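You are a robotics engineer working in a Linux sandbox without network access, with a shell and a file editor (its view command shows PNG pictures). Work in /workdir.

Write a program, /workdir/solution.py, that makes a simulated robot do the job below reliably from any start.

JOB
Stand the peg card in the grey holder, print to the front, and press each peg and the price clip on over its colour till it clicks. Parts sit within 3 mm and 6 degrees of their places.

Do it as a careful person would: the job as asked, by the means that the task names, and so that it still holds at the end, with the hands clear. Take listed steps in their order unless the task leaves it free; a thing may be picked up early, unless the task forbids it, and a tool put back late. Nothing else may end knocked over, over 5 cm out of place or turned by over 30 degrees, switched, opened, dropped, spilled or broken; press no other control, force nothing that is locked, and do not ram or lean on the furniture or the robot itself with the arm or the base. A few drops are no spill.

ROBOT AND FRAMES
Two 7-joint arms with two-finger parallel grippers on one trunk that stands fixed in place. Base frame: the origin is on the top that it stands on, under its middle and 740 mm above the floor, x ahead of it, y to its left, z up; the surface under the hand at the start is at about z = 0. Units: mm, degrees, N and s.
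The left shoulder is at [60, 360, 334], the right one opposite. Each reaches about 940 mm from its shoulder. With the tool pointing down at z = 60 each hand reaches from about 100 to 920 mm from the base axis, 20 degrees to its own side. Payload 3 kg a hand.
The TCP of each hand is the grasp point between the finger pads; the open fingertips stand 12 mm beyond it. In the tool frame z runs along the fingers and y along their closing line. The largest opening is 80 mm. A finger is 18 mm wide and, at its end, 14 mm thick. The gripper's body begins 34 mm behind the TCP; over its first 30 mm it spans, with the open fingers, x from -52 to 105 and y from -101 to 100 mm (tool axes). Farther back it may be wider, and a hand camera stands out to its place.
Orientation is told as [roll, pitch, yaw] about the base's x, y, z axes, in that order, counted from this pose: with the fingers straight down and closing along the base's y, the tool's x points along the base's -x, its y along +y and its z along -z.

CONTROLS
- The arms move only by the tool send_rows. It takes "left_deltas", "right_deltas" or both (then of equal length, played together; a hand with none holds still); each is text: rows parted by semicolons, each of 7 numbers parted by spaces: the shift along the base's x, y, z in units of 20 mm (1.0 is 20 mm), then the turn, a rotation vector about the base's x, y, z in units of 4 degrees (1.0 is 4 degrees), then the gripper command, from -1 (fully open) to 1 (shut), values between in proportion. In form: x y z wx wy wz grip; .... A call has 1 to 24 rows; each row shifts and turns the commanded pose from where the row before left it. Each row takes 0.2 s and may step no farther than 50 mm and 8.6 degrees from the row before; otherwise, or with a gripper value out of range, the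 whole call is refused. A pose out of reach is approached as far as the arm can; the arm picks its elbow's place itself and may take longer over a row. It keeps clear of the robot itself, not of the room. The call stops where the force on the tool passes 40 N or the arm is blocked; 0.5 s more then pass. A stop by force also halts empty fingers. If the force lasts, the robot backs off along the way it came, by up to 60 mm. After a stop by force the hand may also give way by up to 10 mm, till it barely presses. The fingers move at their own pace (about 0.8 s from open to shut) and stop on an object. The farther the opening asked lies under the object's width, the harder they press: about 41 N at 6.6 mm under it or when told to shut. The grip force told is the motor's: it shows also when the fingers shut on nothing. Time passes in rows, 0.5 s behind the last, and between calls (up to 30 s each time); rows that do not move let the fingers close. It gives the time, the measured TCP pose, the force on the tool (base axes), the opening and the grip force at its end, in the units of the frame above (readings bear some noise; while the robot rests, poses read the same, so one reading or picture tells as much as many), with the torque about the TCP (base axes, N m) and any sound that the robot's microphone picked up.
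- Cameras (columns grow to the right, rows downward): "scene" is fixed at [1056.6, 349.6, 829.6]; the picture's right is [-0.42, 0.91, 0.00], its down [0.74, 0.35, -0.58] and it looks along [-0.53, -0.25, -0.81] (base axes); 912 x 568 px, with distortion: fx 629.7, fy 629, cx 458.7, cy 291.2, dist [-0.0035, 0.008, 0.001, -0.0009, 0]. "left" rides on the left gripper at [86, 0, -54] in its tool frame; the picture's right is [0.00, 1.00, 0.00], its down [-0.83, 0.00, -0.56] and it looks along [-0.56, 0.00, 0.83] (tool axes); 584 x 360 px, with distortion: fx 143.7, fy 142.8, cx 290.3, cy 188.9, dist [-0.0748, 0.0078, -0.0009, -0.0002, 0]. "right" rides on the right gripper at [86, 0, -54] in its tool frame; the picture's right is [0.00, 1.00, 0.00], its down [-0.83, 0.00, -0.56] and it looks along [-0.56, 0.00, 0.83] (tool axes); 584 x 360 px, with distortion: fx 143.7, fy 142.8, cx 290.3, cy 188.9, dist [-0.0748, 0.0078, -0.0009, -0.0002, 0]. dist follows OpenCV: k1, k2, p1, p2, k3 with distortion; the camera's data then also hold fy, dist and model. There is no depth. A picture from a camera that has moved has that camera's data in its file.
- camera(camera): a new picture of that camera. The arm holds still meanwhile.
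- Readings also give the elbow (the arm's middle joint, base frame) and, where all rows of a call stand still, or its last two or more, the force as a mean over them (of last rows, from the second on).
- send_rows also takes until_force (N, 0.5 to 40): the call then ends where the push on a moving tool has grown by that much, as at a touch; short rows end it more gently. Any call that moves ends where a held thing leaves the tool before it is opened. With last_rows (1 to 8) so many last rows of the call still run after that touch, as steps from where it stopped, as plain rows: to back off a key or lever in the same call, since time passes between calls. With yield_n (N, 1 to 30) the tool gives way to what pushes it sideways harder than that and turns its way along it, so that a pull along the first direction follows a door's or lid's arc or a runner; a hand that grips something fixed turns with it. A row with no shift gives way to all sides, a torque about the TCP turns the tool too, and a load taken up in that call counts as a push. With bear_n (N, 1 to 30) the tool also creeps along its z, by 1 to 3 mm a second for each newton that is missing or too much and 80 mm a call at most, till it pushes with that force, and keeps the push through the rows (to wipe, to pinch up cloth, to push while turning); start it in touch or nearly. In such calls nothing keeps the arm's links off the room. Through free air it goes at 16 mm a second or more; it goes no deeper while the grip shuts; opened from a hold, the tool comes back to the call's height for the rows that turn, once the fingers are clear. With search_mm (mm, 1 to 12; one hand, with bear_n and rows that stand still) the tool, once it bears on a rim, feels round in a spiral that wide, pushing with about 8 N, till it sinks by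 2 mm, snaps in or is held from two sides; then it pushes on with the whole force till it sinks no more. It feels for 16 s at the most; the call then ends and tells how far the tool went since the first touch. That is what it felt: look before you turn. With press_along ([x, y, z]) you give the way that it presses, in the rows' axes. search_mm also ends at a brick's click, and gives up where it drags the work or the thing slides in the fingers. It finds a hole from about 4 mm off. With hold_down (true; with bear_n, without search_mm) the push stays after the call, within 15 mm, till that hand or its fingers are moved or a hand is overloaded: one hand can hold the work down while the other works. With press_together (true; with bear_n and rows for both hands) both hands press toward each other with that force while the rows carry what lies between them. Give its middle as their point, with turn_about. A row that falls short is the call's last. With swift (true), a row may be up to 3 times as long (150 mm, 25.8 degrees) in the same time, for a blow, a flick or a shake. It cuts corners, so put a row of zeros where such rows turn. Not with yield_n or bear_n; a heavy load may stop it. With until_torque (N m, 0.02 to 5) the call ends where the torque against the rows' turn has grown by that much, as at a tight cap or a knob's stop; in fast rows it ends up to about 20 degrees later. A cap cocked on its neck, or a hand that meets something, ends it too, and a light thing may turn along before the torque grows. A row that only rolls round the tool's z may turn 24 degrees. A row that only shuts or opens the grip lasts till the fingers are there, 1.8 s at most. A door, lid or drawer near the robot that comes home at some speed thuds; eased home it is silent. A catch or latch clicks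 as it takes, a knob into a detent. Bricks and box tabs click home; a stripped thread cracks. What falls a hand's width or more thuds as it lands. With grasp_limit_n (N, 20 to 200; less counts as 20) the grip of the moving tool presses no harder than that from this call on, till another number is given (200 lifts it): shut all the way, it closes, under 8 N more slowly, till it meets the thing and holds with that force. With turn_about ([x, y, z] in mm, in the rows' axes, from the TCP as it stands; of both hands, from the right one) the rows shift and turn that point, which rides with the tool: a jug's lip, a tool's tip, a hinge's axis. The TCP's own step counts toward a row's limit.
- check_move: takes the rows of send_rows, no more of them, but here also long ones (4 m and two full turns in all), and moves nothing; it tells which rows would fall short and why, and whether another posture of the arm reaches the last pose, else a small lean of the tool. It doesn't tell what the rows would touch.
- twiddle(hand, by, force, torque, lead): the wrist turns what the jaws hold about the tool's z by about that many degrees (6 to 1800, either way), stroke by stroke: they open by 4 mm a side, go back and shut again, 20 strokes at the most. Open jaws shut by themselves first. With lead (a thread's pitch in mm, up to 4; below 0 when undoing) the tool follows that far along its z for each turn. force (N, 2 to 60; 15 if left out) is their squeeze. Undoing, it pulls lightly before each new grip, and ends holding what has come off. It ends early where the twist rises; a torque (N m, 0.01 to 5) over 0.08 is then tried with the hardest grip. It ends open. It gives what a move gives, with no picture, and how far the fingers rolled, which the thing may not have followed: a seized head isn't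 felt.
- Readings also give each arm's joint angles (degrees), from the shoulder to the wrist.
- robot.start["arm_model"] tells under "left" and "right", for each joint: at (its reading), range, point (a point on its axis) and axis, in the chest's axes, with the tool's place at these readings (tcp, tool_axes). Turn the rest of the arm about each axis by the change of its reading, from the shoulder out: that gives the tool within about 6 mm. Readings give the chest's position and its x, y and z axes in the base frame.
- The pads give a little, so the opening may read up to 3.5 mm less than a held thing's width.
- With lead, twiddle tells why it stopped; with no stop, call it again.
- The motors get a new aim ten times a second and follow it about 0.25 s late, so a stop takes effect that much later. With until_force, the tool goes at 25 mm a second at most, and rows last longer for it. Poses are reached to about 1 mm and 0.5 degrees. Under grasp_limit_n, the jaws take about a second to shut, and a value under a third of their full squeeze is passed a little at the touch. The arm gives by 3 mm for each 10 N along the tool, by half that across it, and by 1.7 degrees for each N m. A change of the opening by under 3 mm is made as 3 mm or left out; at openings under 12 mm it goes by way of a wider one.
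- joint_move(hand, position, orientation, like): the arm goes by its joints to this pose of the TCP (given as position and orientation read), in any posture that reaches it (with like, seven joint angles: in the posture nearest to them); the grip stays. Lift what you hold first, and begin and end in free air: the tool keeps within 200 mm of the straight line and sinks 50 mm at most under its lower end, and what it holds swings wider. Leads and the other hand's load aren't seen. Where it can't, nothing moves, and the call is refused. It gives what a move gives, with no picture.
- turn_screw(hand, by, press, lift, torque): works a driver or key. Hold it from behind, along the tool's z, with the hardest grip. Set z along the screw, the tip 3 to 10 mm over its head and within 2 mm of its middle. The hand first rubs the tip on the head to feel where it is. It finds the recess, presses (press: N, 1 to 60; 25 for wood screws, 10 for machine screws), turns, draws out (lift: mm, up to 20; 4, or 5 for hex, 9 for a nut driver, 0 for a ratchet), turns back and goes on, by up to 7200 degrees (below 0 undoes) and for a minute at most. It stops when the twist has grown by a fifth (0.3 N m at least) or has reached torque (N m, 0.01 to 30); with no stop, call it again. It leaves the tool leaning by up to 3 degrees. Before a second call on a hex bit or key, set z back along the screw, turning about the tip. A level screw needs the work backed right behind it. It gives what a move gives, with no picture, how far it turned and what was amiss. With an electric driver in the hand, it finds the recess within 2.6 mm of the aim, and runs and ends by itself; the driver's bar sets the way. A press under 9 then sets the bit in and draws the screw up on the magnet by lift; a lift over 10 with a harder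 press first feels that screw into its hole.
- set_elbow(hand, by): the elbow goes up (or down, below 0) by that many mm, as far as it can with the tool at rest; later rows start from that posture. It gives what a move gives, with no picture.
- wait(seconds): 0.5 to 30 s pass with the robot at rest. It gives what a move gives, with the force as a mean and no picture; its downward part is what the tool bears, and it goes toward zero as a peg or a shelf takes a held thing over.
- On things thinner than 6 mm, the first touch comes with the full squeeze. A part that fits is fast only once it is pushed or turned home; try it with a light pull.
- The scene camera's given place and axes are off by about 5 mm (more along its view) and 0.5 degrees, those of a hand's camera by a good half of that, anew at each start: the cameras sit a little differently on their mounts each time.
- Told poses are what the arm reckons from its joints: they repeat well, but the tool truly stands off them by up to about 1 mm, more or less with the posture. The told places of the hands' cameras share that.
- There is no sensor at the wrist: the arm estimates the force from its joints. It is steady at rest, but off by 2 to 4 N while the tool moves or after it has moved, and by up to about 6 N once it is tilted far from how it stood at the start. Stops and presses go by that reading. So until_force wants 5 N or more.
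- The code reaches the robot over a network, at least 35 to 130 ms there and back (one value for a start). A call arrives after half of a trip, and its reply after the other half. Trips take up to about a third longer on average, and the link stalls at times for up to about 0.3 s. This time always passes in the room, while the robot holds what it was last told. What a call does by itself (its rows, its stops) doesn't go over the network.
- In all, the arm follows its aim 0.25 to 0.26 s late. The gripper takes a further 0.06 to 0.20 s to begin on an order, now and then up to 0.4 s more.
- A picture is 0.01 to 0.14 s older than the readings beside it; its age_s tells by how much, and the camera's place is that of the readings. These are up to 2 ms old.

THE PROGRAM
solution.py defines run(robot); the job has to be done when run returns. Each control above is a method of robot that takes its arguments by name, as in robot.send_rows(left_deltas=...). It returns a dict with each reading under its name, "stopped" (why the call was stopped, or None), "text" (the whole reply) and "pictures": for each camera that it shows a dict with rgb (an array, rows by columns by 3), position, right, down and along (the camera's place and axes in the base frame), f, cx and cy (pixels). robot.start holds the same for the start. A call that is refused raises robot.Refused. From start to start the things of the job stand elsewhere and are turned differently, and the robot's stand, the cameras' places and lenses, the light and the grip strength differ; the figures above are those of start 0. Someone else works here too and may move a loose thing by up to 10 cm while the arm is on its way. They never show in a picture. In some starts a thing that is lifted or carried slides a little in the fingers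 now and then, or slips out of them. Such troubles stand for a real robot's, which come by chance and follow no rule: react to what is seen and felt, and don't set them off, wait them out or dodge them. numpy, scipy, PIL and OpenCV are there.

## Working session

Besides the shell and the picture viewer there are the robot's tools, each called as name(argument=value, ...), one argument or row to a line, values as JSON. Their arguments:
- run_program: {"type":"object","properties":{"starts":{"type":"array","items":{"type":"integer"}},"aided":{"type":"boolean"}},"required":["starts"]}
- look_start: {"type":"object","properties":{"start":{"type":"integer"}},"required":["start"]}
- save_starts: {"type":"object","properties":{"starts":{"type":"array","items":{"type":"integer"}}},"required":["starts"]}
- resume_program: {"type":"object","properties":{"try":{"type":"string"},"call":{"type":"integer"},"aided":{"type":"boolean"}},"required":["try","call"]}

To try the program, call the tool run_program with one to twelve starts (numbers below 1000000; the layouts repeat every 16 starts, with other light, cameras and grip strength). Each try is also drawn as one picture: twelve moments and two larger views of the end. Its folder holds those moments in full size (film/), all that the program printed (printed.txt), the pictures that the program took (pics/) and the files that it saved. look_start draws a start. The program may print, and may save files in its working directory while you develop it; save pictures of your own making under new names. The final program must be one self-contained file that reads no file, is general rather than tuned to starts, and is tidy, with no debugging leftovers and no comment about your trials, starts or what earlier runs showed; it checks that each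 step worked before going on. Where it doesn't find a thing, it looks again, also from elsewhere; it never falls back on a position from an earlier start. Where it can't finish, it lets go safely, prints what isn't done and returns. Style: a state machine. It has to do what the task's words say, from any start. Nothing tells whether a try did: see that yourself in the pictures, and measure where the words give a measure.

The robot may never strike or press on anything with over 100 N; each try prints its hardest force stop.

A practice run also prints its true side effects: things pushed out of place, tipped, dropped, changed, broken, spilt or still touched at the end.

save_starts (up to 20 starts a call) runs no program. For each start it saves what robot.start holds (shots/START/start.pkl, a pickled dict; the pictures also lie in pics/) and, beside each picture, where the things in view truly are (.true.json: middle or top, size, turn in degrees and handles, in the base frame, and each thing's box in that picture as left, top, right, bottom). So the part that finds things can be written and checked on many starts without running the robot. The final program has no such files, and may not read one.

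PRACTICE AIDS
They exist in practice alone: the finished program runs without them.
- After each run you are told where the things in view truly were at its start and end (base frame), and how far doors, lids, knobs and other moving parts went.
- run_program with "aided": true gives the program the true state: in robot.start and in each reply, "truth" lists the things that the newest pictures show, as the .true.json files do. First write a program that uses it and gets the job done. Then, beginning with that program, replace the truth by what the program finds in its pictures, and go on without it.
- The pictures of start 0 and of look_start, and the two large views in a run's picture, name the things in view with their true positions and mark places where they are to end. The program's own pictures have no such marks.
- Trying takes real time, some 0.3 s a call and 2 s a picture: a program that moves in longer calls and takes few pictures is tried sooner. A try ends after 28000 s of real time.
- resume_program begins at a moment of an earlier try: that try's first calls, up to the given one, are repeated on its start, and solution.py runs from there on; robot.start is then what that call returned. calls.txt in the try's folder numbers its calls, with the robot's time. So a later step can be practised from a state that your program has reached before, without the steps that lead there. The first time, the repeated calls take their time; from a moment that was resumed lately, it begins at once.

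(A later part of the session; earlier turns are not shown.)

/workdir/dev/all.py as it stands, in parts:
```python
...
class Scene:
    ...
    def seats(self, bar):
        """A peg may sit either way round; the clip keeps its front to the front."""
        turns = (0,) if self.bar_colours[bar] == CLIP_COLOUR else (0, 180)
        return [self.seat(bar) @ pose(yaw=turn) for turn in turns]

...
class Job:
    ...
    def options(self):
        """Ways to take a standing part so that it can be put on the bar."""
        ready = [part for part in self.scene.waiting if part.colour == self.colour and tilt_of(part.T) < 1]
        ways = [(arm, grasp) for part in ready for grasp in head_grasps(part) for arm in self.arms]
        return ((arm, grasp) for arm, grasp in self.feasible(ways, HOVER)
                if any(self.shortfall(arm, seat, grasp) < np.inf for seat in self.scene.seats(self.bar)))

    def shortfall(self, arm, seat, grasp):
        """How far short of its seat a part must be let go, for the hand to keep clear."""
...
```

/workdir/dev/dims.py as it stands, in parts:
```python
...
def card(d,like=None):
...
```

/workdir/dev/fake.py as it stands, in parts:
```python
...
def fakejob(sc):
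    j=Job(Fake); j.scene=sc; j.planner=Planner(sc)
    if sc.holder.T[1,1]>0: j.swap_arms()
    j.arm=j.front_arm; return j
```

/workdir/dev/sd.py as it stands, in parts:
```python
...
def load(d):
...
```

run_program(
  starts=[8008,8009,8010,8011,8012,8013,8014,8015],
)

```text
start 8008: the program ran to its end; ended at 560 s after 484 calls; force stops 0; side effects: none; picture: runs/034_start8008/film.png
truly, at the start (base frame, mm): peg card middle [578.0, 8.0, 65.0], turned -1.0 degrees; red peg middle [331.0, -298.0, 46.0], turned -32.0 degrees; yellow peg middle [178.0, -203.0, 46.0], turned -32.0 degrees; green peg middle [675.0, -194.0, 46.0], turned -7.0 degrees; blue peg middle [603.0, -186.0, 46.0], turned -7.0 degrees; red peg middle [710.0, -198.0, 46.0], turned -7.0 degrees; yellow peg middle [270.0, -260.0, 46.0], turned -32.0 degrees; green peg middle [209.0, -222.0, 46.0], turned -32.0 degrees; blue peg middle [567.0, -181.0, 46.0], turned -7.0 degrees; red peg middle [639.0, -190.0, 46.0], turned -7.0 degrees; yellow peg middle [240.0, -241.0, 46.0], turned -32.0 degrees; green peg middle [746.0, -202.0, 46.0], turned -7.0 degrees; blue peg middle [301.0, -279.0, 46.0], turned -32.0 degrees; price clip middle [788.0, 6.0, 38.0], turned -28.0 degrees; leaflet middle [391.0, 170.0, 133.0], turned -5.0 degrees; card rest middle [578.0, 8.0, 14.0], turned -1.0 degrees
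truly, at the end (base frame, mm): peg card middle [501.0, -100.0, 63.0], turned 0.0 degrees; red peg middle [450.0, -99.0, 109.0], turned 0.0 degrees; yellow peg middle [555.0, -99.0, 109.0], turned 0.0 degrees; green peg middle [409.0, -99.0, 109.0], turned 0.0 degrees; blue peg middle [514.0, -99.0, 109.0], turned -179.0 degrees; red peg middle [366.0, -100.0, 109.0], turned 0.0 degrees; yellow peg middle [388.0, -99.0, 109.0], turned 0.0 degrees; green peg middle [576.0, -99.0, 109.0], turned 0.0 degrees; blue peg middle [598.0, -99.0, 109.0], turned 0.0 degrees; red peg middle [534.0, -99.0, 109.0], turned 0.0 degrees; yellow peg middle [471.0, -99.0, 109.0], turned 0.0 degrees; green peg middle [493.0, -99.0, 109.0], turned 0.0 degrees; blue peg middle [429.0, -99.0, 109.0], turned 0.0 degrees; price clip middle [629.0, -99.0, 117.0], turned 0.0 degrees; leaflet middle [391.0, 170.0, 133.0], turned -5.0 degrees

start 8009: the program ran to its end; ended at 517 s after 423 calls; force stops 0; side effects: none; picture: runs/034_start8009/film.png
truly, at the start (base frame, mm): peg card middle [445.0, 74.0, 65.0], turned 2.0 degrees; red peg middle [331.0, -204.0, 46.0], turned -15.0 degrees; yellow peg middle [156.0, -158.0, 46.0], turned -15.0 degrees; green peg middle [733.0, -148.0, 46.0], turned 12.0 degrees; blue peg middle [662.0, -163.0, 46.0], turned 12.0 degrees; red peg middle [768.0, -141.0, 46.0], turned 12.0 degrees; yellow peg middle [261.0, -185.0, 46.0], turned -15.0 degrees; green peg middle [191.0, -167.0, 46.0], turned -15.0 degrees; blue peg middle [627.0, -171.0, 46.0], turned 12.0 degrees; red peg middle [697.0, -156.0, 46.0], turned 12.0 degrees; yellow peg middle [226.0, -176.0, 46.0], turned -15.0 degrees; green peg middle [803.0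, -133.0, 46.0], turned 12.0 degrees; blue peg middle [296.0, -194.0, 46.0], turned -15.0 degrees; price clip middle [704.0, 13.0, 38.0], turned -15.0 degrees; leaflet middle [536.0, 273.0, 133.0], turned -4.0 degrees; card rest middle [445.0, 74.0, 14.0], turned 2.0 degrees
truly, at the end (base frame, mm): peg card middle [400.0, -50.0, 63.0], turned 0.0 degrees; red peg middle [350.0, -50.0, 109.0], turned 0.0 degrees; yellow peg middle [455.0, -50.0, 109.0], turned 0.0 degrees; green peg middle [309.0, -50.0, 109.0], turned 0.0 degrees; blue peg middle [497.0, -50.0, 109.0], turned 0.0 degrees; red peg middle [266.0, -50.0, 109.0], turned 1.0 degrees; yellow peg middle [287.0, -50.0, 109.0], turned 0.0 degrees; green peg middle [475.0, -50.0, 110.0], turned 0.0 degrees; blue peg middle [413.0, -50.0, 109.0], turned 0.0 degrees; red peg middle [435.0, -50.0, 109.0], turned 0.0 degrees; yellow peg middle [371.0, -50.0, 109.0], turned 0.0 degrees; green peg middle [393.0, -50.0, 109.0], turned 0.0 degrees; blue peg middle [330.0, -50.0, 109.0], turned 0.0 degrees; price clip middle [528.0, -50.0, 117.0], turned 0.0 degrees; leaflet middle [536.0, 273.0, 133.0], turned -4.0 degrees

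start 8010: the program ran to its end; ended at 489 s after 424 calls; force stops 0; side effects: none; picture: runs/034_start8010/film.png
truly, at the start (base frame, mm): peg card middle [391.0, 23.0, 65.0], turned -5.0 degrees; red peg middle [361.0, -151.0, 46.0], turned 5.0 degrees; yellow peg middle [182.0, -168.0, 46.0], turned 5.0 degrees; green peg middle [807.0, -155.0, 46.0], turned -11.0 degrees; blue peg middle [737.0, -141.0, 46.0], turned -11.0 degrees; red peg middle [843.0, -162.0, 46.0], turned -11.0 degrees; yellow peg middle [290.0, -158.0, 46.0], turned 5.0 degrees; green peg middle [218.0, -165.0, 46.0], turned 5.0 degrees; blue peg middle [701.0, -134.0, 46.0], turned -11.0 degrees; red peg middle [772.0, -148.0, 46.0], turned -11.0 degrees; yellow peg middle [254.0, -162.0, 46.0], turned 5.0 degrees; green peg middle [878.0, -169.0, 46.0], turned -11.0 degrees; blue peg middle [326.0, -155.0, 46.0], turned 5.0 degrees; price clip middle [667.0, 46.0, 38.0], turned 34.0 degrees; leaflet middle [434.0, 249.0, 133.0], turned 4.0 degrees; clip rail middle [667.0, 46.0, 15.0], turned 34.0 degrees
truly, at the end (base frame, mm): peg card middle [500.0, -50.0, 63.0], turned 0.0 degrees; red peg middle [535.0, -50.0, 109.0], turned 0.0 degrees; yellow peg middle [556.0, -50.0, 109.0], turned 0.0 degrees; green peg middle [408.0, -50.0, 109.0], turned 0.0 degrees; blue peg middle [598.0, -50.0, 109.0], turned 0.0 degrees; red peg middle [451.0, -50.0, 109.0], turned 0.0 degrees; yellow peg middle [387.0, -50.0, 109.0], turned 0.0 degrees; green peg middle [492.0, -50.0, 109.0], turned 0.0 degrees; blue peg middle [514.0, -50.0, 109.0], turned 1.0 degrees; red peg middle [366.0, -50.0, 109.0], turned 1.0 degrees; yellow peg middle [471.0, -50.0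, 109.0], turned 1.0 degrees; green peg middle [577.0, -50.0, 109.0], turned 0.0 degrees; blue peg middle [430.0, -50.0, 109.0], turned 1.0 degrees; price clip middle [628.0, -50.0, 117.0], turned 0.0 degrees; leaflet middle [434.0, 249.0, 133.0], turned 4.0 degrees
stand_card: the card does not go into the holder

start 8011: the program ran to its end; ended at 561 s after 487 calls; force stops 0; side effects: none; picture: runs/034_start8011/film.png
truly, at the start (base frame, mm): peg card middle [531.0, 67.0, 65.0], turned -18.0 degrees; red peg middle [429.0, -166.0, 46.0], turned -17.0 degrees; yellow peg middle [257.0, -114.0, 46.0], turned -17.0 degrees; green peg middle [709.0, -179.0, 46.0], turned -9.0 degrees; blue peg middle [638.0, -168.0, 46.0], turned -9.0 degrees; red peg middle [744.0, -184.0, 46.0], turned -9.0 degrees; yellow peg middle [360.0, -145.0, 46.0], turned -17.0 degrees; green peg middle [291.0, -125.0, 46.0], turned -17.0 degrees; blue peg middle [602.0, -163.0, 46.0], turned -9.0 degrees; red peg middle [673.0, -174.0, 46.0], turned -9.0 degrees; yellow peg middle [326.0, -135.0, 46.0], turned -17.0 degrees; green peg middle [780.0, -190.0, 46.0], turned -9.0 degrees; blue peg middle [395.0, -156.0, 46.0], turned -17.0 degrees; price clip middle [741.0, -49.0, 38.0], turned 18.0 degrees; card rest middle [531.0, 67.0, 14.0], turned -18.0 degrees; leaflet middle [615.0, 289.0, 133.0], turned -2.0 degrees
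truly, at the end (base frame, mm): peg card middle [501.0, -50.0, 63.0], turned 0.0 degrees; red peg middle [367.0, -50.0, 109.0], turned 0.0 degrees; yellow peg middle [388.0, -50.0, 109.0], turned 0.0 degrees; green peg middle [577.0, -50.0, 109.0], turned 0.0 degrees; blue peg middle [514.0, -50.0, 109.0], turned 0.0 degrees; red peg middle [534.0, -50.0, 109.0], turned 0.0 degrees; yellow peg middle [472.0, -50.0, 109.0], turned 0.0 degrees; green peg middle [409.0, -50.0, 109.0], turned 0.0 degrees; blue peg middle [430.0, -50.0, 109.0], turned 0.0 degrees; red peg middle [451.0, -50.0, 109.0], turned 0.0 degrees; yellow peg middle [556.0, -50.0, 109.0], turned 0.0 degrees; green peg middle [493.0, -50.0, 109.0], turned 0.0 degrees; blue peg middle [598.0, -50.0, 109.0], turned 0.0 degrees; price clip middle [629.0, -50.0, 117.0], turned 1.0 degrees; leaflet middle [615.0, 289.0, 133.0], turned -2.0 degrees
regrip: the fingers do not get down to the yellow peg

start 8012: the program ran to its end; ended at 536 s after 453 calls; force stops 0; side effects: none; picture: runs/034_start8012/film.png
truly, at the start (base frame, mm): peg card middle [446.0, 35.0, 65.0], turned -5.0 degrees; red peg middle [333.0, -142.0, 46.0], turned 19.0 degrees; yellow peg middle [162.0, -200.0, 46.0], turned 19.0 degrees; green peg middle [691.0, -199.0, 46.0], turned -31.0 degrees; blue peg middle [629.0, -162.0, 46.0], turned -31.0 degrees; red peg middle [722.0, -217.0, 46.0], turned -31.0 degrees; yellow peg middle [264.0, -165.0, 46.0], turned 19.0 degrees; green peg middle [196.0, -188.0, 46.0], turned 19.0 degrees; blue peg middle [598.0, -144.0, 46.0], turned -31.0 degrees; red peg middle [660.0, -180.0, 46.0], turned -31.0 degrees; yellow peg middle [230.0, -177.0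, 46.0], turned 19.0 degrees; green peg middle [753.0, -235.0, 46.0], turned -31.0 degrees; blue peg middle [299.0, -154.0, 46.0], turned 19.0 degrees; price clip middle [679.0, -57.0, 38.0], turned 15.0 degrees; card rest middle [446.0, 35.0, 14.0], turned -5.0 degrees; clip rail middle [679.0, -57.0, 15.0], turned 15.0 degrees
truly, at the end (base frame, mm): peg card middle [400.0, -50.0, 63.0], turned 0.0 degrees; red peg middle [435.0, -49.0, 109.0], turned -1.0 degrees; yellow peg middle [371.0, -49.0, 109.0], turned -1.0 degrees; green peg middle [308.0, -49.0, 109.0], turned 0.0 degrees; blue peg middle [413.0, -49.0, 109.0], turned 0.0 degrees; red peg middle [351.0, -49.0, 109.0], turned 0.0 degrees; yellow peg middle [456.0, -49.0, 109.0], turned 0.0 degrees; green peg middle [476.0, -49.0, 109.0], turned 0.0 degrees; blue peg middle [330.0, -49.0, 109.0], turned 0.0 degrees; red peg middle [266.0, -49.0, 109.0], turned 0.0 degrees; yellow peg middle [287.0, -49.0, 109.0], turned 0.0 degrees; green peg middle [392.0, -49.0, 109.0], turned 0.0 degrees; blue peg middle [497.0, -50.0, 109.0], turned 179.0 degrees; price clip middle [528.0, -49.0, 117.0], turned 0.0 degrees; leaflet middle [445.0, 339.0, 133.0], turned -6.0 degrees

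start 8013: the program ran to its end; ended at 482 s after 419 calls; force stops 0; side effects: none; picture: runs/034_start8013/film.png
truly, at the start (base frame, mm): peg card middle [496.0, 49.0, 65.0], turned -4.0 degrees; red peg middle [459.0, -199.0, 46.0], turned 36.0 degrees; yellow peg middle [313.0, -304.0, 46.0], turned 36.0 degrees; green peg middle [813.0, -163.0, 46.0], turned 27.0 degrees; blue peg middle [748.0, -195.0, 46.0], turned 27.0 degrees; red peg middle [845.0, -146.0, 46.0], turned 27.0 degrees; yellow peg middle [401.0, -241.0, 46.0], turned 36.0 degrees; green peg middle [342.0, -283.0, 46.0], turned 36.0 degrees; blue peg middle [716.0, -211.0, 46.0], turned 27.0 degrees; red peg middle [780.0, -179.0, 46.0], turned 27.0 degrees; yellow peg middle [372.0, -262.0, 46.0], turned 36.0 degrees; green peg middle [877.0, -130.0, 46.0], turned 27.0 degrees; blue peg middle [430.0, -220.0, 46.0], turned 36.0 degrees; price clip middle [767.0, 30.0, 38.0], turned -15.0 degrees; leaflet middle [531.0, 279.0, 133.0], turned -19.0 degrees; card rest middle [496.0, 49.0, 14.0], turned -4.0 degrees
truly, at the end (base frame, mm): peg card middle [551.0, -50.0, 63.0], turned 0.0 degrees; red peg middle [416.0, -50.0, 109.0], turned 0.0 degrees; yellow peg middle [437.0, -50.0, 109.0], turned -1.0 degrees; green peg middle [542.0, -50.0, 109.0], turned 0.0 degrees; blue peg middle [479.0, -50.0, 109.0], turned 0.0 degrees; red peg middle [585.0, -50.0, 109.0], turned 0.0 degrees; yellow peg middle [521.0, -50.0, 109.0], turned 0.0 degrees; green peg middle [459.0, -50.0, 109.0], turned 0.0 degrees; blue peg middle [563.0, -50.0, 109.0], turned 0.0 degrees; red peg middle [500.0, -50.0, 109.0], turned 0.0 degrees; yellow peg middle [605.0, -50.0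, 109.0], turned 0.0 degrees; green peg middle [626.0, -50.0, 109.0], turned 0.0 degrees; blue peg middle [647.0, -50.0, 109.0], turned 0.0 degrees; price clip middle [679.0, -50.0, 117.0], turned 0.0 degrees; leaflet middle [531.0, 279.0, 133.0], turned -19.0 degrees

start 8014: the program ran to its end; ended at 534 s after 445 calls; force stops 0; side effects: none; picture: runs/034_start8014/film.png
truly, at the start (base frame, mm): peg card middle [600.0, -18.0, 65.0], turned -176.0 degrees; red peg middle [619.0, 160.0, 46.0], turned -151.0 degrees; yellow peg middle [777.0, 246.0, 46.0], turned -151.0 degrees; green peg middle [240.0, 236.0, 46.0], turned 142.0 degrees; blue peg middle [297.0, 192.0, 46.0], turned 142.0 degrees; red peg middle [211.0, 258.0, 46.0], turned 142.0 degrees; yellow peg middle [682.0, 194.0, 46.0], turned -151.0 degrees; green peg middle [746.0, 229.0, 46.0], turned -151.0 degrees; blue peg middle [325.0, 170.0, 46.0], turned 142.0 degrees; red peg middle [268.0, 214.0, 46.0], turned 142.0 degrees; yellow peg middle [714.0, 212.0, 46.0], turned -151.0 degrees; green peg middle [183.0, 280.0, 46.0], turned 142.0 degrees; blue peg middle [651.0, 177.0, 46.0], turned -151.0 degrees; price clip middle [229.0, 78.0, 38.0], turned 171.0 degrees; leaflet middle [373.0, -209.0, 133.0], turned 173.0 degrees; card rest middle [600.0, -18.0, 14.0], turned -176.0 degrees
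truly, at the end (base frame, mm): peg card middle [500.0, 50.0, 63.0], turned -180.0 degrees; red peg middle [466.0, 50.0, 109.0], turned -180.0 degrees; yellow peg middle [613.0, 50.0, 109.0], turned 180.0 degrees; green peg middle [592.0, 50.0, 109.0], turned -180.0 degrees; blue peg middle [571.0, 50.0, 109.0], turned 180.0 degrees; red peg middle [550.0, 50.0, 109.0], turned -180.0 degrees; yellow peg middle [445.0, 50.0, 109.0], turned -180.0 degrees; green peg middle [508.0, 50.0, 109.0], turned -180.0 degrees; blue peg middle [403.0, 50.0, 109.0], turned -180.0 degrees; red peg middle [634.0, 50.0, 109.0], turned -180.0 degrees; yellow peg middle [528.0, 50.0, 109.0], turned 180.0 degrees; green peg middle [424.0, 50.0, 109.0], turned -180.0 degrees; blue peg middle [487.0, 50.0, 109.0], turned 179.0 degrees; price clip middle [372.0, 50.0, 117.0], turned 180.0 degrees; leaflet middle [373.0, -209.0, 133.0], turned 173.0 degrees

start 8015: the program ran to its end; ended at 477 s after 410 calls; force stops 0; side effects: none; picture: runs/034_start8015/film.png
truly, at the start (base frame, mm): peg card middle [443.0, 57.0, 65.0], turned -20.0 degrees; red peg middle [384.0, -172.0, 46.0], turned 13.0 degrees; yellow peg middle [208.0, -213.0, 46.0], turned 13.0 degrees; green peg middle [709.0, -185.0, 46.0], turned 12.0 degrees; blue peg middle [639.0, -200.0, 46.0], turned 12.0 degrees; red peg middle [744.0, -178.0, 46.0], turned 12.0 degrees; yellow peg middle [313.0, -189.0, 46.0], turned 13.0 degrees; green peg middle [243.0, -205.0, 46.0], turned 13.0 degrees; blue peg middle [603.0, -208.0, 46.0], turned 12.0 degrees; red peg middle [674.0, -193.0, 46.0], turned 12.0 degrees; yellow peg middle [278.0, -197.0, 46.0], turned 13.0 degrees; green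 peg middle [779.0, -170.0, 46.0], turned 12.0 degrees; blue peg middle [348.0, -180.0, 46.0], turned 13.0 degrees; price clip middle [788.0, 42.0, 38.0], turned 27.0 degrees; clip rail middle [788.0, 42.0, 15.0], turned 27.0 degrees; leaflet middle [466.0, 317.0, 133.0], turned -19.0 degrees
truly, at the end (base frame, mm): peg card middle [501.0, -50.0, 63.0], turned 0.0 degrees; red peg middle [450.0, -50.0, 109.0], turned 0.0 degrees; yellow peg middle [471.0, -50.0, 109.0], turned 0.0 degrees; green peg middle [494.0, -50.0, 109.0], turned 0.0 degrees; blue peg middle [598.0, -50.0, 109.0], turned 0.0 degrees; red peg middle [367.0, -50.0, 109.0], turned 0.0 degrees; yellow peg middle [388.0, -50.0, 109.0], turned 0.0 degrees; green peg middle [409.0, -50.0, 109.0], turned 1.0 degrees; blue peg middle [514.0, -50.0, 109.0], turned 1.0 degrees; red peg middle [535.0, -50.0, 109.0], turned 0.0 degrees; yellow peg middle [557.0, -50.0, 109.0], turned 0.0 degrees; green peg middle [577.0, -50.0, 109.0], turned 0.0 degrees; blue peg middle [430.0, -50.0, 109.0], turned 0.0 degrees; price clip middle [629.0, -50.0, 117.0], turned 0.0 degrees; leaflet middle [466.0, 317.0, 133.0], turned -19.0 degrees
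```

View /workdir/runs/033_start8004/film.png

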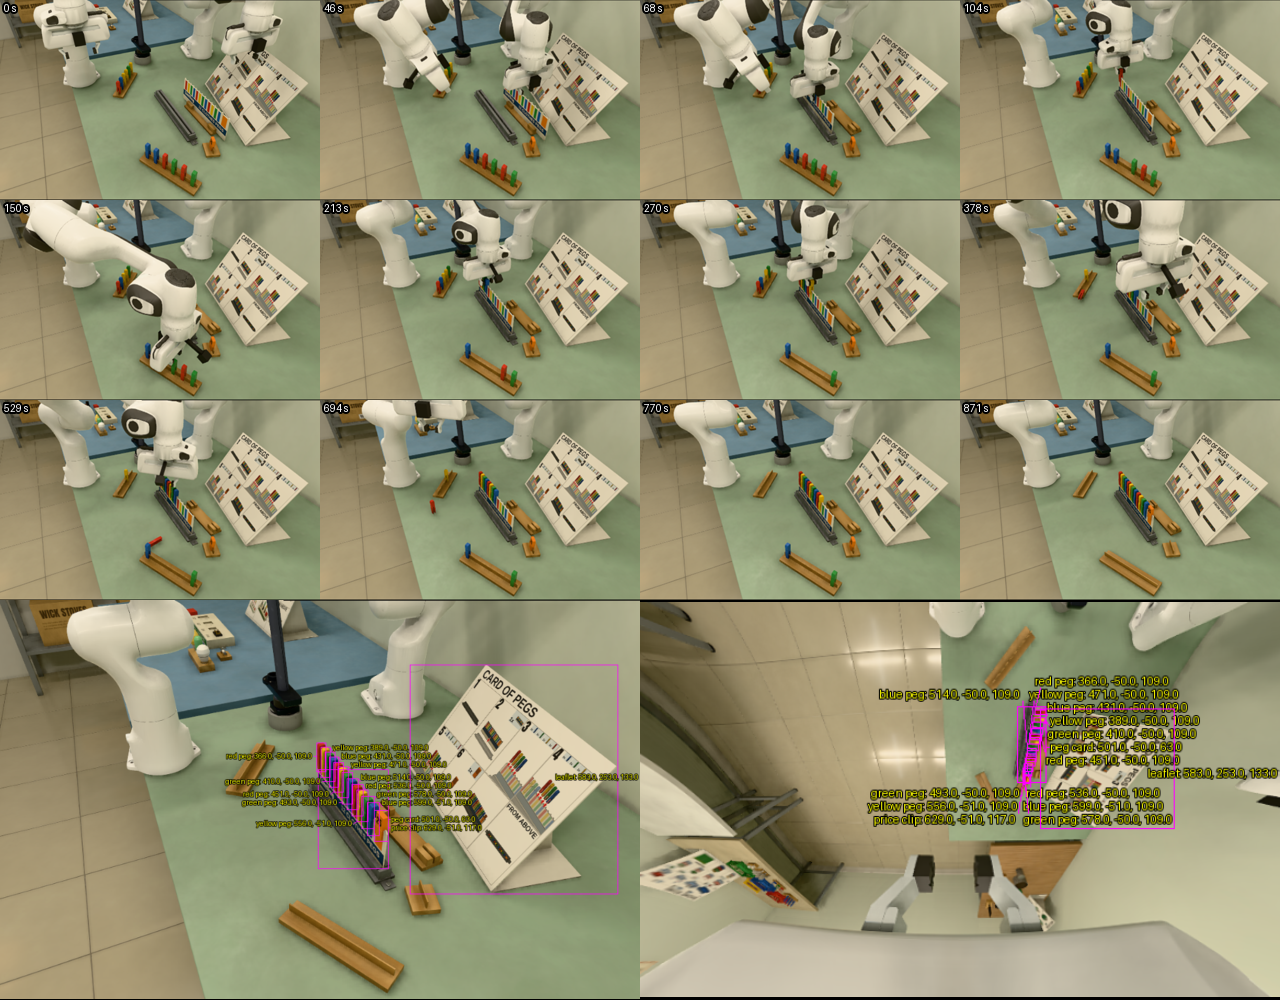

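```bash
cd /workdir && ls runs/034_start8011 && cat > dev/endcheck.py <<'EOF'
import numpy as np
# card x, y, direction; then the x of the pegs in the listed order r y g b r y g b r y g b, and the clip
E={8000:(499,-1,[548,443,507,485,465,611,590,570,632,527,423,401],371),
8001:(501,1,[368,556,409,429,535,387,577,598,452,472,493,513],629),
8002:(450,1,[317,505,526,548,401,422,443,380,485,337,359,463],578),
8003:(551,1,[584,437,542,564,416,605,458,647,500,522,626,479],679),
8004:(501,1,[536,389,410,431,451,471,493,599,366,556,578,514],629),
8005:(500,1,[451,555,407,597,534,387,576,428,367,471,493,513],628),
8006:(500,1,[366,554,408,513,534,387,576,597,451,471,491,430],628),
8007:(499,1,[449,553,408,595,364,470,574,511,532,386,490,427],627),
8008:(501,1,[450,555,409,514,366,388,576,598,534,471,493,429],629),
8009:(400,1,[350,455,309,497,266,287,475,413,435,371,393,330],528),
8010:(500,1,[535,556,408,598,451,387,492,514,366,471,577,430],628),
8011:(501,1,[367,388,577,514,534,472,409,430,451,556,493,598],629),
8012:(400,1,[435,371,308,413,351,456,476,330,266,287,392,497],528),
8013:(551,1,[416,437,542,479,585,521,459,563,500,605,626,647],679),
8014:(500,-1,[466,613,592,571,550,445,508,403,634,528,424,487],372),
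8015:(501,1,[450,471,494,598,367,388,409,514,535,557,577,430],629)}
B=np.array([-133.9+21*i for i in range(12)])
for s,(c,d,p,k) in E.items():
    x=(np.array(p)-c)*d; bar=np.abs(x[:,None]-B).argmin(1)
    print(s,'colours ok',all(bar%4==np.arange(12)%4) and len(set(bar))==12,'worst x',np.abs(x-B[bar]).max().round(1),'clip',(k-c)*d-128)
EOF
python dev/endcheck.py; grep -l "Not done" runs/03[34]_*/printed.txt; for r in runs/03[34]_*; do echo "$r $(wc -l < $r/printed.txt) $(grep -c -i snap $r/calls.txt)"; done; head -c 900 runs/034_start8011/calls.txt; echo; grep -n -i -E 'stopped|thud' runs/03[34]_*/calls.txt | cut -c1-220 | head -40
```

```text
calls.txt
film
film.png
pics
printed.txt
solution.py
8000 colours ok True worst x 0.9 clip 0
8001 colours ok True worst x 1.1 clip 0
8002 colours ok True worst x 0.9 clip 0
8003 colours ok True worst x 1.1 clip 0
8004 colours ok True worst x 1.1 clip 0
8005 colours ok True worst x 1.1 clip 0
8006 colours ok True worst x 1.1 clip 0
8007 colours ok True worst x 1.1 clip 0
8008 colours ok True worst x 1.1 clip 0
8009 colours ok True worst x 1.1 clip 0
8010 colours ok True worst x 0.9 clip 0
8011 colours ok True worst x 1.1 clip 0
8012 colours ok True worst x 0.9 clip 0
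8013 colours ok True worst x 1.1 clip 0
8014 colours ok True worst x 0.9 clip 0
8015 colours ok True worst x 1.1 clip 0
runs/033_start8000 0 0
runs/033_start8001 0 0
runs/033_start8002 0 0
runs/033_start8003 0 0
runs/033_start8004 2 0
runs/033_start8005 0 0
runs/033_start8006 1 0
runs/033_start8007 1 0
runs/034_start8008 0 0
runs/034_start8009 0 0
runs/034_start8010 1 0
runs/034_start8011 1 0
runs/034_start8012 0 0
runs/034_start8013 0 0
runs/034_start8014 0 0
runs/034_start8015 0 0
1 2.7 s send_rows
2 4.3 s send_rows
3 4.3 s camera
4 5.7 s send_rows
5 5.8 s camera
6 6.7 s send_rows
7 7.8 s send_rows
8 7.9 s camera
9 9.3 s send_rows
10 9.4 s camera
11 9.5 s check_move
12 11.7 s send_rows
13 13.8 s joint_move
14 13.9 s check_move
15 16.3 s send_rows
16 16.4 s camera
17 16.5 s check_move
18 20.1 s send_rows
19 20.1 s camera
20 20.2 s check_move
21 22.6 s send_rows
22 22.7 s camera
23 22.8 s check_move
24 26.4 s send_rows
25 26.5 s camera
26 34.5 s check_move
27 38.6 s send_rows
28 38.8 s check_move
29 43.9 s send_rows
30 44.0 s camera
31 45.1 s send_rows
32 47.7 s send_rows
33 48.9 s send_rows
34 50.1 s send_rows
35 50.2 s camera
36 51.3 s send_rows
37 51.3 s camera
38 52.4 s send_rows
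39 52.5 s camera
40 53.6 s send_rows
41 53.7 s camera
42 55.2 s send_rows
43 55.3 s camera
44 56.4 s send_rows
45 56.5 s camera
46 58.0 s send_rows
47 58.0 s camera
48 59.1 s send_rows
```

View /workdir/runs/033_start8006/film.png

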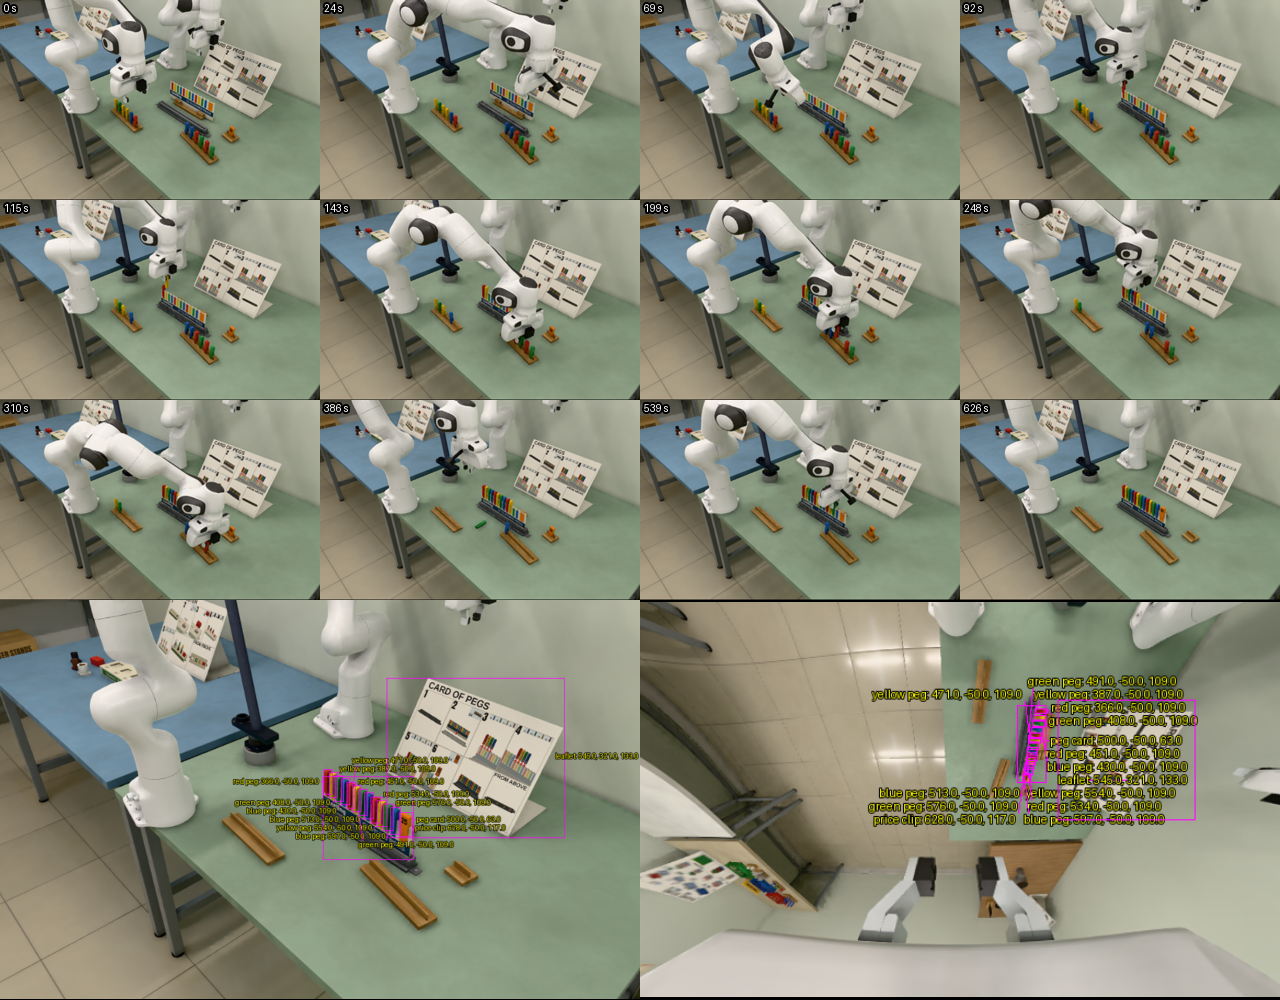

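View /workdir/runs/034_start8010/film.png

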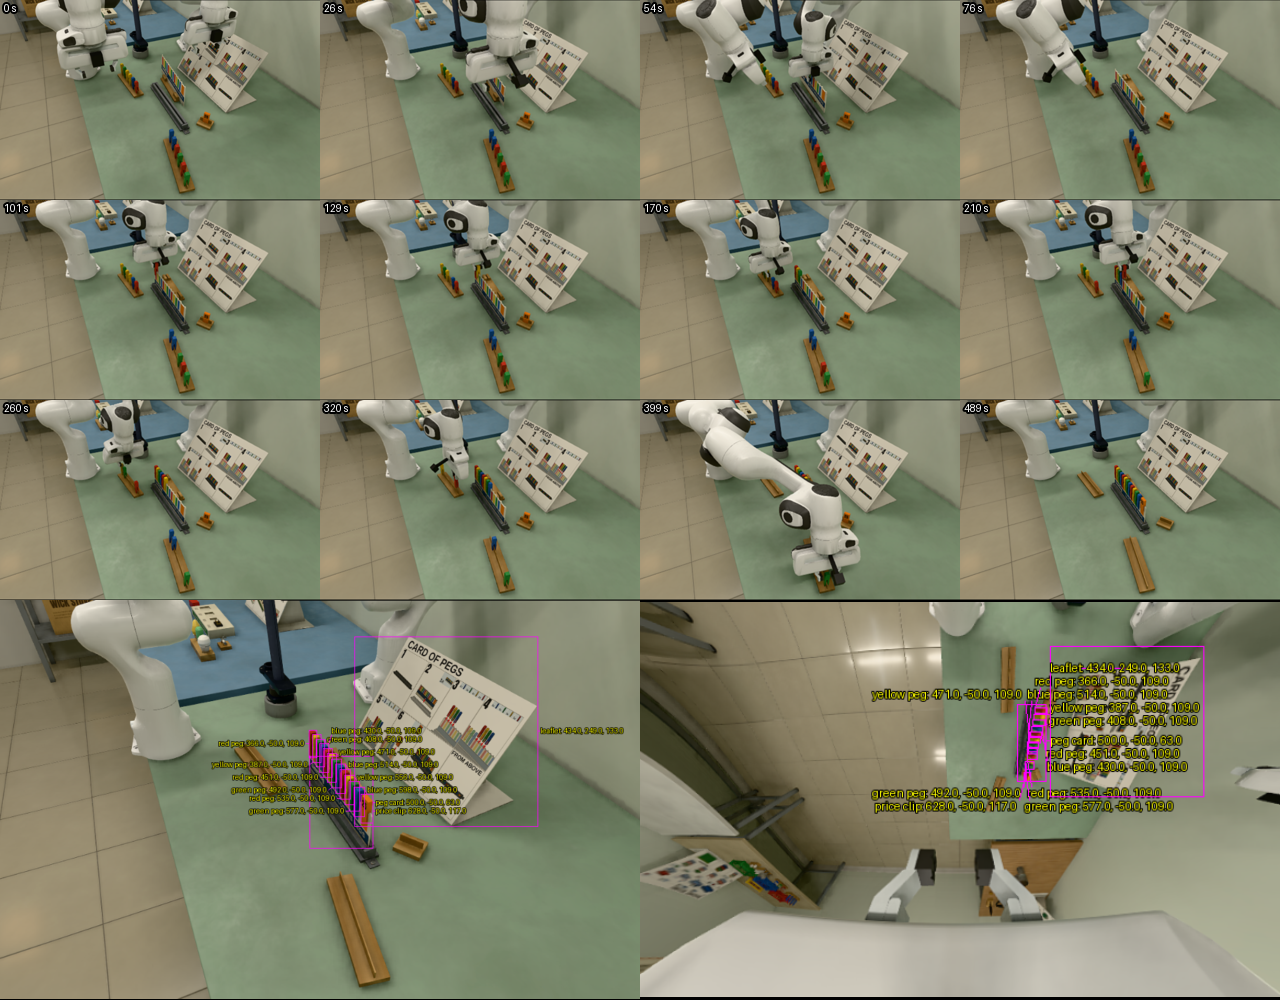

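```bash
cd /workdir && ls dev src && ls runs/033_start8002/pics | tail -12 && cat dev/fp.py | head -40 && cmp solution.py runs/034_start8015/solution.py && echo same
```

```text
dev:
all.py
build.sh
c1.png
c2.png
chk.py
crop.py
ctx.sh
dims.py
e1.py
e10.py
e11.py
e2.py
e3.py
e4.py
e5.py
e6.py
e7.py
e8.py
e9.py
ed.py
endcheck.py
explib.py
fake.py
fit3.pkl
fitlib0.py
fp.py
ih1.pkl
ih2.pkl
lib.py
m0.png
m1.png
m2.png
m3.png
mc.py
mont.py
pol.py
rep.py
replay.py
sc17.py
scenes.pkl
scenes.py
sd.py
sd020.pkl
sd027.pkl
seq.py
seq_a.txt
seq_b.txt
src_v1
src_v2
src_v3
src_v4
src_v5
src_v6
st.sh
story.py
sv.pkl
sv.py
t.py
t2.py
t3.py
t4.py
t5.py
t6.py
t7.py
t8.py
t9.py
tap.py
tile.py
u1.py
u2.py
u3.py
u4.py
u4.txt
u5.py
u6.py
u7.py
u8.py
u9.py
vl.py
ywb.pkl

src:
10_base.py
20_shapes.py
30_pictures.py
40_survey.py
45_scene.py
50_arm.py
60_planner.py
70_job.py
484_right.json
484_right.png
502_right.json
502_right.png
509_right.json
509_right.png
527_right.json
527_right.png
530_right.json
530_right.png
533_right.json
533_right.png
"""pictures of a run without the tap"""
from lib import *
CAM=np.eye(4)
def folder(run):
    out={}
    for f in sorted(glob.glob('/workdir/runs/%s/pics/*.json'%run)):
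        n,cam=os.path.basename(f)[:-5].split('_')
        if cam=='scene' or int(n)==0: continue
        d=json.load(open(f)); d['rgb']=cv2.imread(f[:-5]+'.png')[...,::-1].copy()
        d0=json.load(open('/workdir/start0/pics/000_left.json')); rel=inverse(told_pose(d0))@pose((570.8,393.1,313.4))
        p=Picture(d,np.zeros(6),told_pose(d)@rel,32); p.cam=cam; out[int(n)]=p
    return out
same
```

```bash
cd /workdir && cat dev/story.py | head -40; ls runs | tail -40; grep -n "note(" src/*.py | cut -c1-200
```

```text
"""story.py RUN : compact stray story with truth"""
import sys,re,pickle,numpy as np,glob
for run in sorted(glob.glob('/workdir/runs/%s*'%sys.argv[1])):
    L=pickle.load(open(run+'/calls.pkl','rb')); c=0; print('\n==',run[14:],end='')
    for l in open(run+'/notes.txt'):
        if l.startswith('  #'): c=int(l.split()[0][1:])
        v=[float(x) for x in re.findall(r'-?\d+\.\d*',l)]
        if l.startswith('DROP') and 'card' not in l: print('\n#%d %s:'%(c,l.strip()[5:]),end='')
        elif l.startswith('stray'): print(' #%d %s%.2f(%d,%d,%d|%.1f,%.1f,%.1f)'%(c,l[6],*v[:7]),end='')
        elif l.startswith('loose'): print(' g%d'%v[-1],end='')
        elif l.startswith('TROUBLE') and 'dropped' not in l: print(' !#%d %s'%(c,l.strip()[8:38]),end='')
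029_start48
029_start53
029_start55
030_start6400
030_start6401
030_start6402
030_start6403
030_start6404
030_start6405
030_start6406
030_start6407
031_start6401
032_start6408
032_start6409
032_start6410
032_start6411
032_start6412
032_start6413
032_start6414
032_start6415
032_start6416
032_start6417
032_start6419
032_start6420
033_start8000
033_start8001
033_start8002
033_start8003
033_start8004
033_start8005
033_start8006
033_start8007
034_start8008
034_start8009
034_start8010
034_start8011
034_start8012
034_start8013
034_start8014
034_start8015
src/45_scene.py:250:        note('stray', colour, [round(float(seen), 2)], part.middle[:3, 3], part.T[:3, 2], part.T[:3, 1])
src/70_job.py:67:        note('STATE', state.__name__, self.bar)
src/70_job.py:72:            note('TROUBLE', trouble)
src/70_job.py:93:        note('begin', leftward, [arm.mount for arm in self.arms])
src/70_job.py:99:        note('survey', self.arm.mount, [(p.name, p.T[:2, 3].round(1).tolist()) for p in scene.things()])
src/70_job.py:112:        note('rest', *seen.values(), to_twist(inverse(before) @ scene.card.T), to_twist(grasp.T))
src/70_job.py:158:        note('card', seen, to_twist(inverse(scene.card_seat) @ scene.card.T))
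src/70_job.py:181:        note('hover', part.name, round(seen[part], 2), to_twist(inverse(before) @ part.T), to_twist(grasp.T))
src/70_job.py:200:            note('lean', round(seen, 2), to_twist(inverse(scene.card_seat) @ scene.card.T))
src/70_job.py:209:        note('slid', (inverse(seat) @ part.T)[:3, 3] - (0, 0, depth))
src/70_job.py:253:        note('wrong', wrong, to_twist(inverse(scene.card_seat) @ scene.card.T))
src/70_job.py:288:        note('spots', self.colour, self.spots)
src/70_job.py:317:        note('loose', to_twist(grasp.T), grasp.cost)
src/70_job.py:488:        note('watch', round(seen, 2), to_twist(inverse(self.scene.card_seat) @ card.T), to_twist(inverse(card.T) @ arm.T))
src/70_job.py:501:        note('inhand', round(seen, 2), slide, 2.0 * (np.abs(slide) > CLEAR_SLIDE)[2:].any())
src/70_job.py:513:            note('final', bar, bar in self.clicked, round(seen, 2), to_twist(inverse(scene.seat(bar, part.T) @ shift(z=34)) @ part.T @ shift(z=34)))
src/70_job.py:557:        note('press', heard, round(arm.T[2, 3] - home[2, 3], 1), round(force))
```

```bash
cd /workdir && ls runs/033_start8002/film && python - <<'EOF'
import cv2,numpy as np,glob
ims=[cv2.imread('runs/033_start8002/pics/%d_right.png'%n)[20:220,130:450] for n in (530,533)]
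a=np.vstack([cv2.resize(i,None,fx=3,fy=3,interpolation=cv2.INTER_CUBIC) for i in ims])
cv2.imwrite('dev/flip.png',a)
EOF
cat dev/fake.py | head -80; cat dev/ed.py; cat dev/build.sh
```

```text
00_0s.png
01_23s.png
02_58s.png
03_89s.png
04_114s.png
05_144s.png
06_186s.png
07_231s.png
08_285s.png
09_371s.png
10_461s.png
11_565s.png
from lib import *
class Fake:
    class Refused(Exception): pass
    start=pickle.load(open('/workdir/runs/020_start53/calls.pkl','rb'))[0][2]
def fakejob(sc):
    j=Job(Fake); j.scene=sc; j.planner=Planner(sc)
    if sc.holder.T[1,1]>0: j.swap_arms()
    j.arm=j.front_arm; return j
def sub(f,a,b,n=1):
    import glob
    f=glob.glob('/workdir/src/%s*'%f)[0]
    s=open(f).read(); assert a in s,(f,a); open(f,'w').write(s.replace(a,b,n))
def between(f,a,b,new):
    """replace from the start of a up to (not including) b; b None = end of file"""
    import glob
    f=glob.glob('/workdir/src/%s*'%f)[0]
    s=open(f).read(); i=s.index(a); j=len(s) if b is None else s.index(b,i); open(f,'w').write(s[:i]+new+s[j:])
#!/bin/bash
# build.sh final | dev [extra files]
cd /workdir
if [ "$1" = final ]; then cat src/[1-9]*.py | grep -vE '^\s*note\(|# DEV$' > solution.py
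else shift; cat src/[1-9]*.py "$@" dev/tap.py > solution.py; fi
python -m py_compile solution.py && wc -l solution.py; rm -rf __pycache__
```

View /workdir/dev/flip.png

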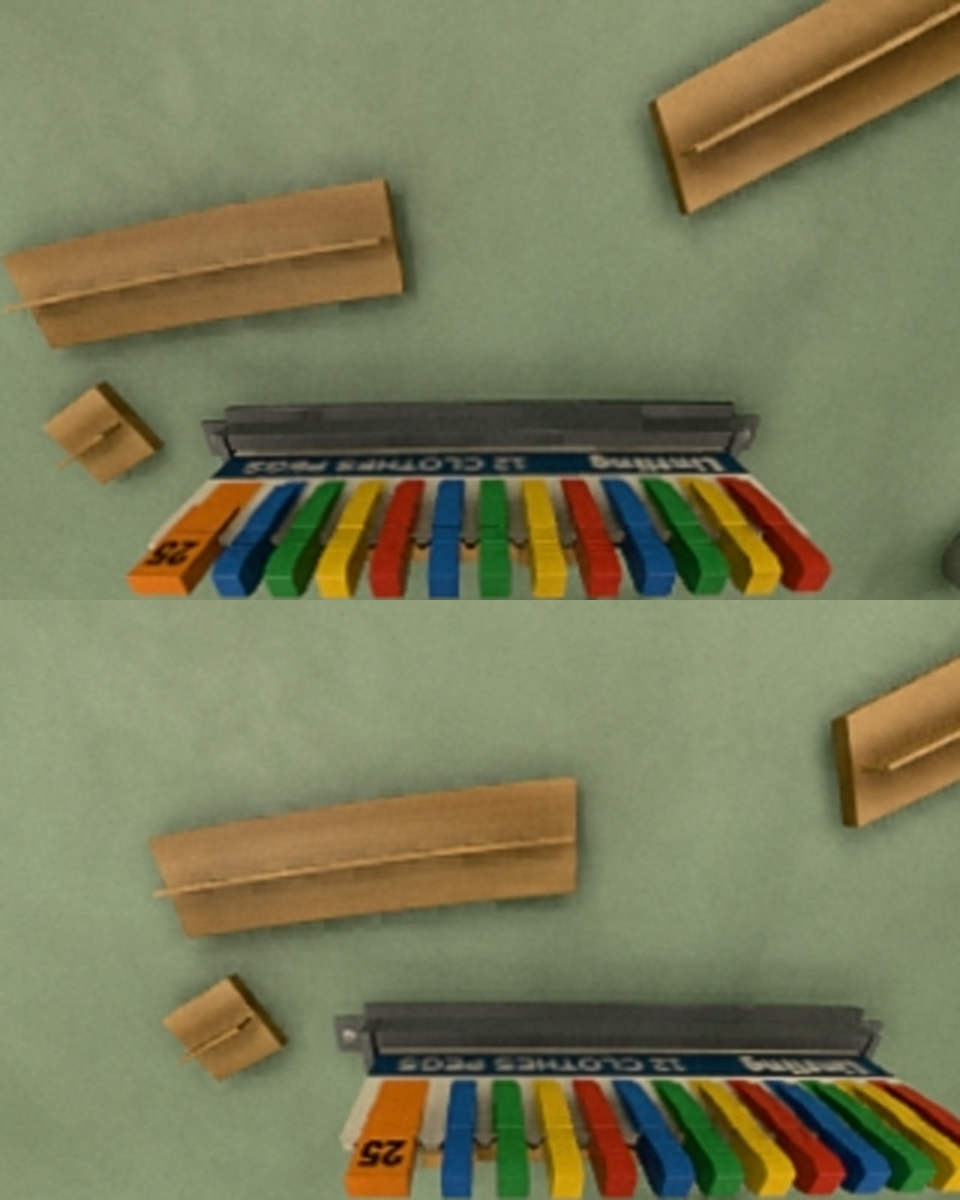

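```bash
cd /workdir/dev && cat lib.py | head -30; cat scenes.py | head -30; cat > flip.py <<'EOF'
from fake import *
import copy as cp
from multiprocessing import Pool
S=pickle.load(open('scenes.pkl','rb'))
def sim(key,strict):
    sc=cp.deepcopy(S[key]); j=fakejob(sc); sc.card.riders=(); sc.card.T=sc.card_seat; out=[]
    both=sc.seats
    for bar in range(13):
        j.bar=bar
        sc.seats=(lambda b: both(b)[:1]) if strict else both
        w=next(j.options(),None)
        if w is None:
            sc.seats=both; w=next(j.options(),None)
        if w is None: out.append('NONE'); continue
        arm,g=w; j.arm=arm
        sh=[j.shortfall(arm,s,g) for s in sc.seats(bar)]; k=int(np.argmin(sh))
        if g.cost>0 or k: out.append('%d:%s c%d s%d%s'%(bar,arm.name[0],g.cost,sh[k],' FLIP'*k))
        sc.waiting.remove(g.thing); g.thing.T=sc.seats(bar)[k]; sc.mounted[bar]=g.thing
    return out
def f(k): return k,sim(k,False),sim(k,True)
if __name__=='__main__':
    keys=list(S) if isinstance(S,dict) else range(len(S))
    for k,a,b in Pool(4).map(f,keys): print(k,a,'\n     ',b if a!=b else 'same')
EOF
timeout 550 python flip.py
```

```text
import glob,pickle,sys,time,os,json
_src=''.join(open(f).read() for f in sorted(glob.glob('/workdir/src/[1-9]*.py')))
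open('/workdir/dev/all.py','w').write(_src)
def note(*a):
    if os.environ.get('V'): print(*a)
exec(compile(_src,'/workdir/dev/all.py','exec'))
np.set_printoptions(suppress=True,precision=2,linewidth=200)
def calls(run):
    if not os.path.isdir(run): run='/workdir/runs/'+run
    L=pickle.load(open(run+'/calls.pkl','rb'))
    for n,k,r in L:
        for p in (r.get('pictures') or {}).values(): p['rgb']=cv2.imdecode(np.frombuffer(p['rgb'],np.uint8),1)
    return L
def pictures(L,start=False):
    M={}; out=[]; R={}
    for i,(n,k,r) in enumerate(L):
        R.update(r)
        if n=='start' and not start: continue
        for c,p in (r.get('pictures') or {}).items():
            m=M.setdefault(c,np.zeros(6))
            P=Picture(p,m) if c=='scene' else Picture(p,m,pose(R[c+'_position'],*R[c+'_orientation'][::-1]),R[c+'_gripper_width'])
            P.cam=c; P.opening=R.get(c+'_gripper_width'); P.call=i; P.truth=r.get('truth'); out.append(P)
    return out
def truths(L):
    T={}
    for n,k,r in L:
        for t in r.get('truth') or []: T[(t['name'],tuple(t['centre']))]=t
    return list(T.values())
def survey_run(s): return '/workdir/runs/%03d_start%d'%(7+s//8,s)
def overlay(P,things,k=2,crop=None,others=None,reach=2):
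from fake import *
def build():
    S={}
    for r in sorted(glob.glob('/workdir/runs/0[12]*_start*'),reverse=True):
        s=int(r.split('start')[1]); 
        if s%16 in S or not os.path.exists(r+'/notes.txt'): continue
        cams=[]
        for l in open(r+'/notes.txt'):
            m=re.match(r'  #(\d+) camera (left|right)',l)
            if m: cams.append(int(m[1]))
            if l.startswith('survey'): break
        else: continue
        P=calibrated_pics(os.path.basename(r)); ps=[P[c] for c in cams[-4:]]
        for p in ps: p.mount=ps[0].mount
        sc=Scene(); sc.survey(ps,False)
        S[s%16]=dict(holder=sc.holder.T,rest=sc.rest.T,leaflet=sc.leaflet.T,bars=sc.bar_colours,rails=[(r.shape.bounds[0,1]*2,r.T) for r in sc.rails],parts=[(p.colour,p.T) for p in sc.waiting]); print(r,s%16,len(sc.waiting))
    pickle.dump(S,open('scenes.pkl','wb'))
def scene(l):
    s=pickle.load(open('/workdir/dev/scenes.pkl','rb'))[l]; sc=Scene(); sc.bar_colours=s['bars']
    sc.holder=Thing('holder',holder_shape(),s['holder']); sc.card=Thing('card',card_shape(s['bars']),sc.card_seat); sc.rest=Thing('rest',rest_shape(),s['rest']); sc.leaflet=Thing('leaflet',leaflet_shape(),s['leaflet'])
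    sc.rails=[Thing('rail',rail_shape(l),T) for l,T in s['rails']]; sc.card.riders=sc.mounted.values()
    sc.waiting=[new_part(c,T) for c,T in s['parts']]
    return sc
if __name__=='__main__': build()multiprocessing.pool.RemoteTraceback: 
"""
Traceback (most recent call last):
  File "/workdir/dev/flip.py", line 20, in f
    def f(k): return k,sim(k,False),sim(k,True)
                       ~~~^^^^^^^^^
  File "/workdir/dev/flip.py", line 6, in sim
    sc=cp.deepcopy(S[key]); j=fakejob(sc); sc.card.riders=(); sc.card.T=sc.card_seat; out=[]
                              ~~~~~~~^^^^
  File "/workdir/dev/fake.py", line 7, in fakejob
    if sc.holder.T[1,1]>0: j.swap_arms()
       ^^^^^^^^^
AttributeError: 'dict' object has no attribute 'holder'
"""

The above exception was the direct cause of the following exception:

Traceback (most recent call last):
  File "/workdir/dev/flip.py", line 23, in <module>
    for k,a,b in Pool(4).map(f,keys): print(k,a,'\n     ',b if a!=b else 'same')
                 ~~~~~~~~~~~^^^^^^^^
AttributeError: 'dict' object has no attribute 'holder'
```

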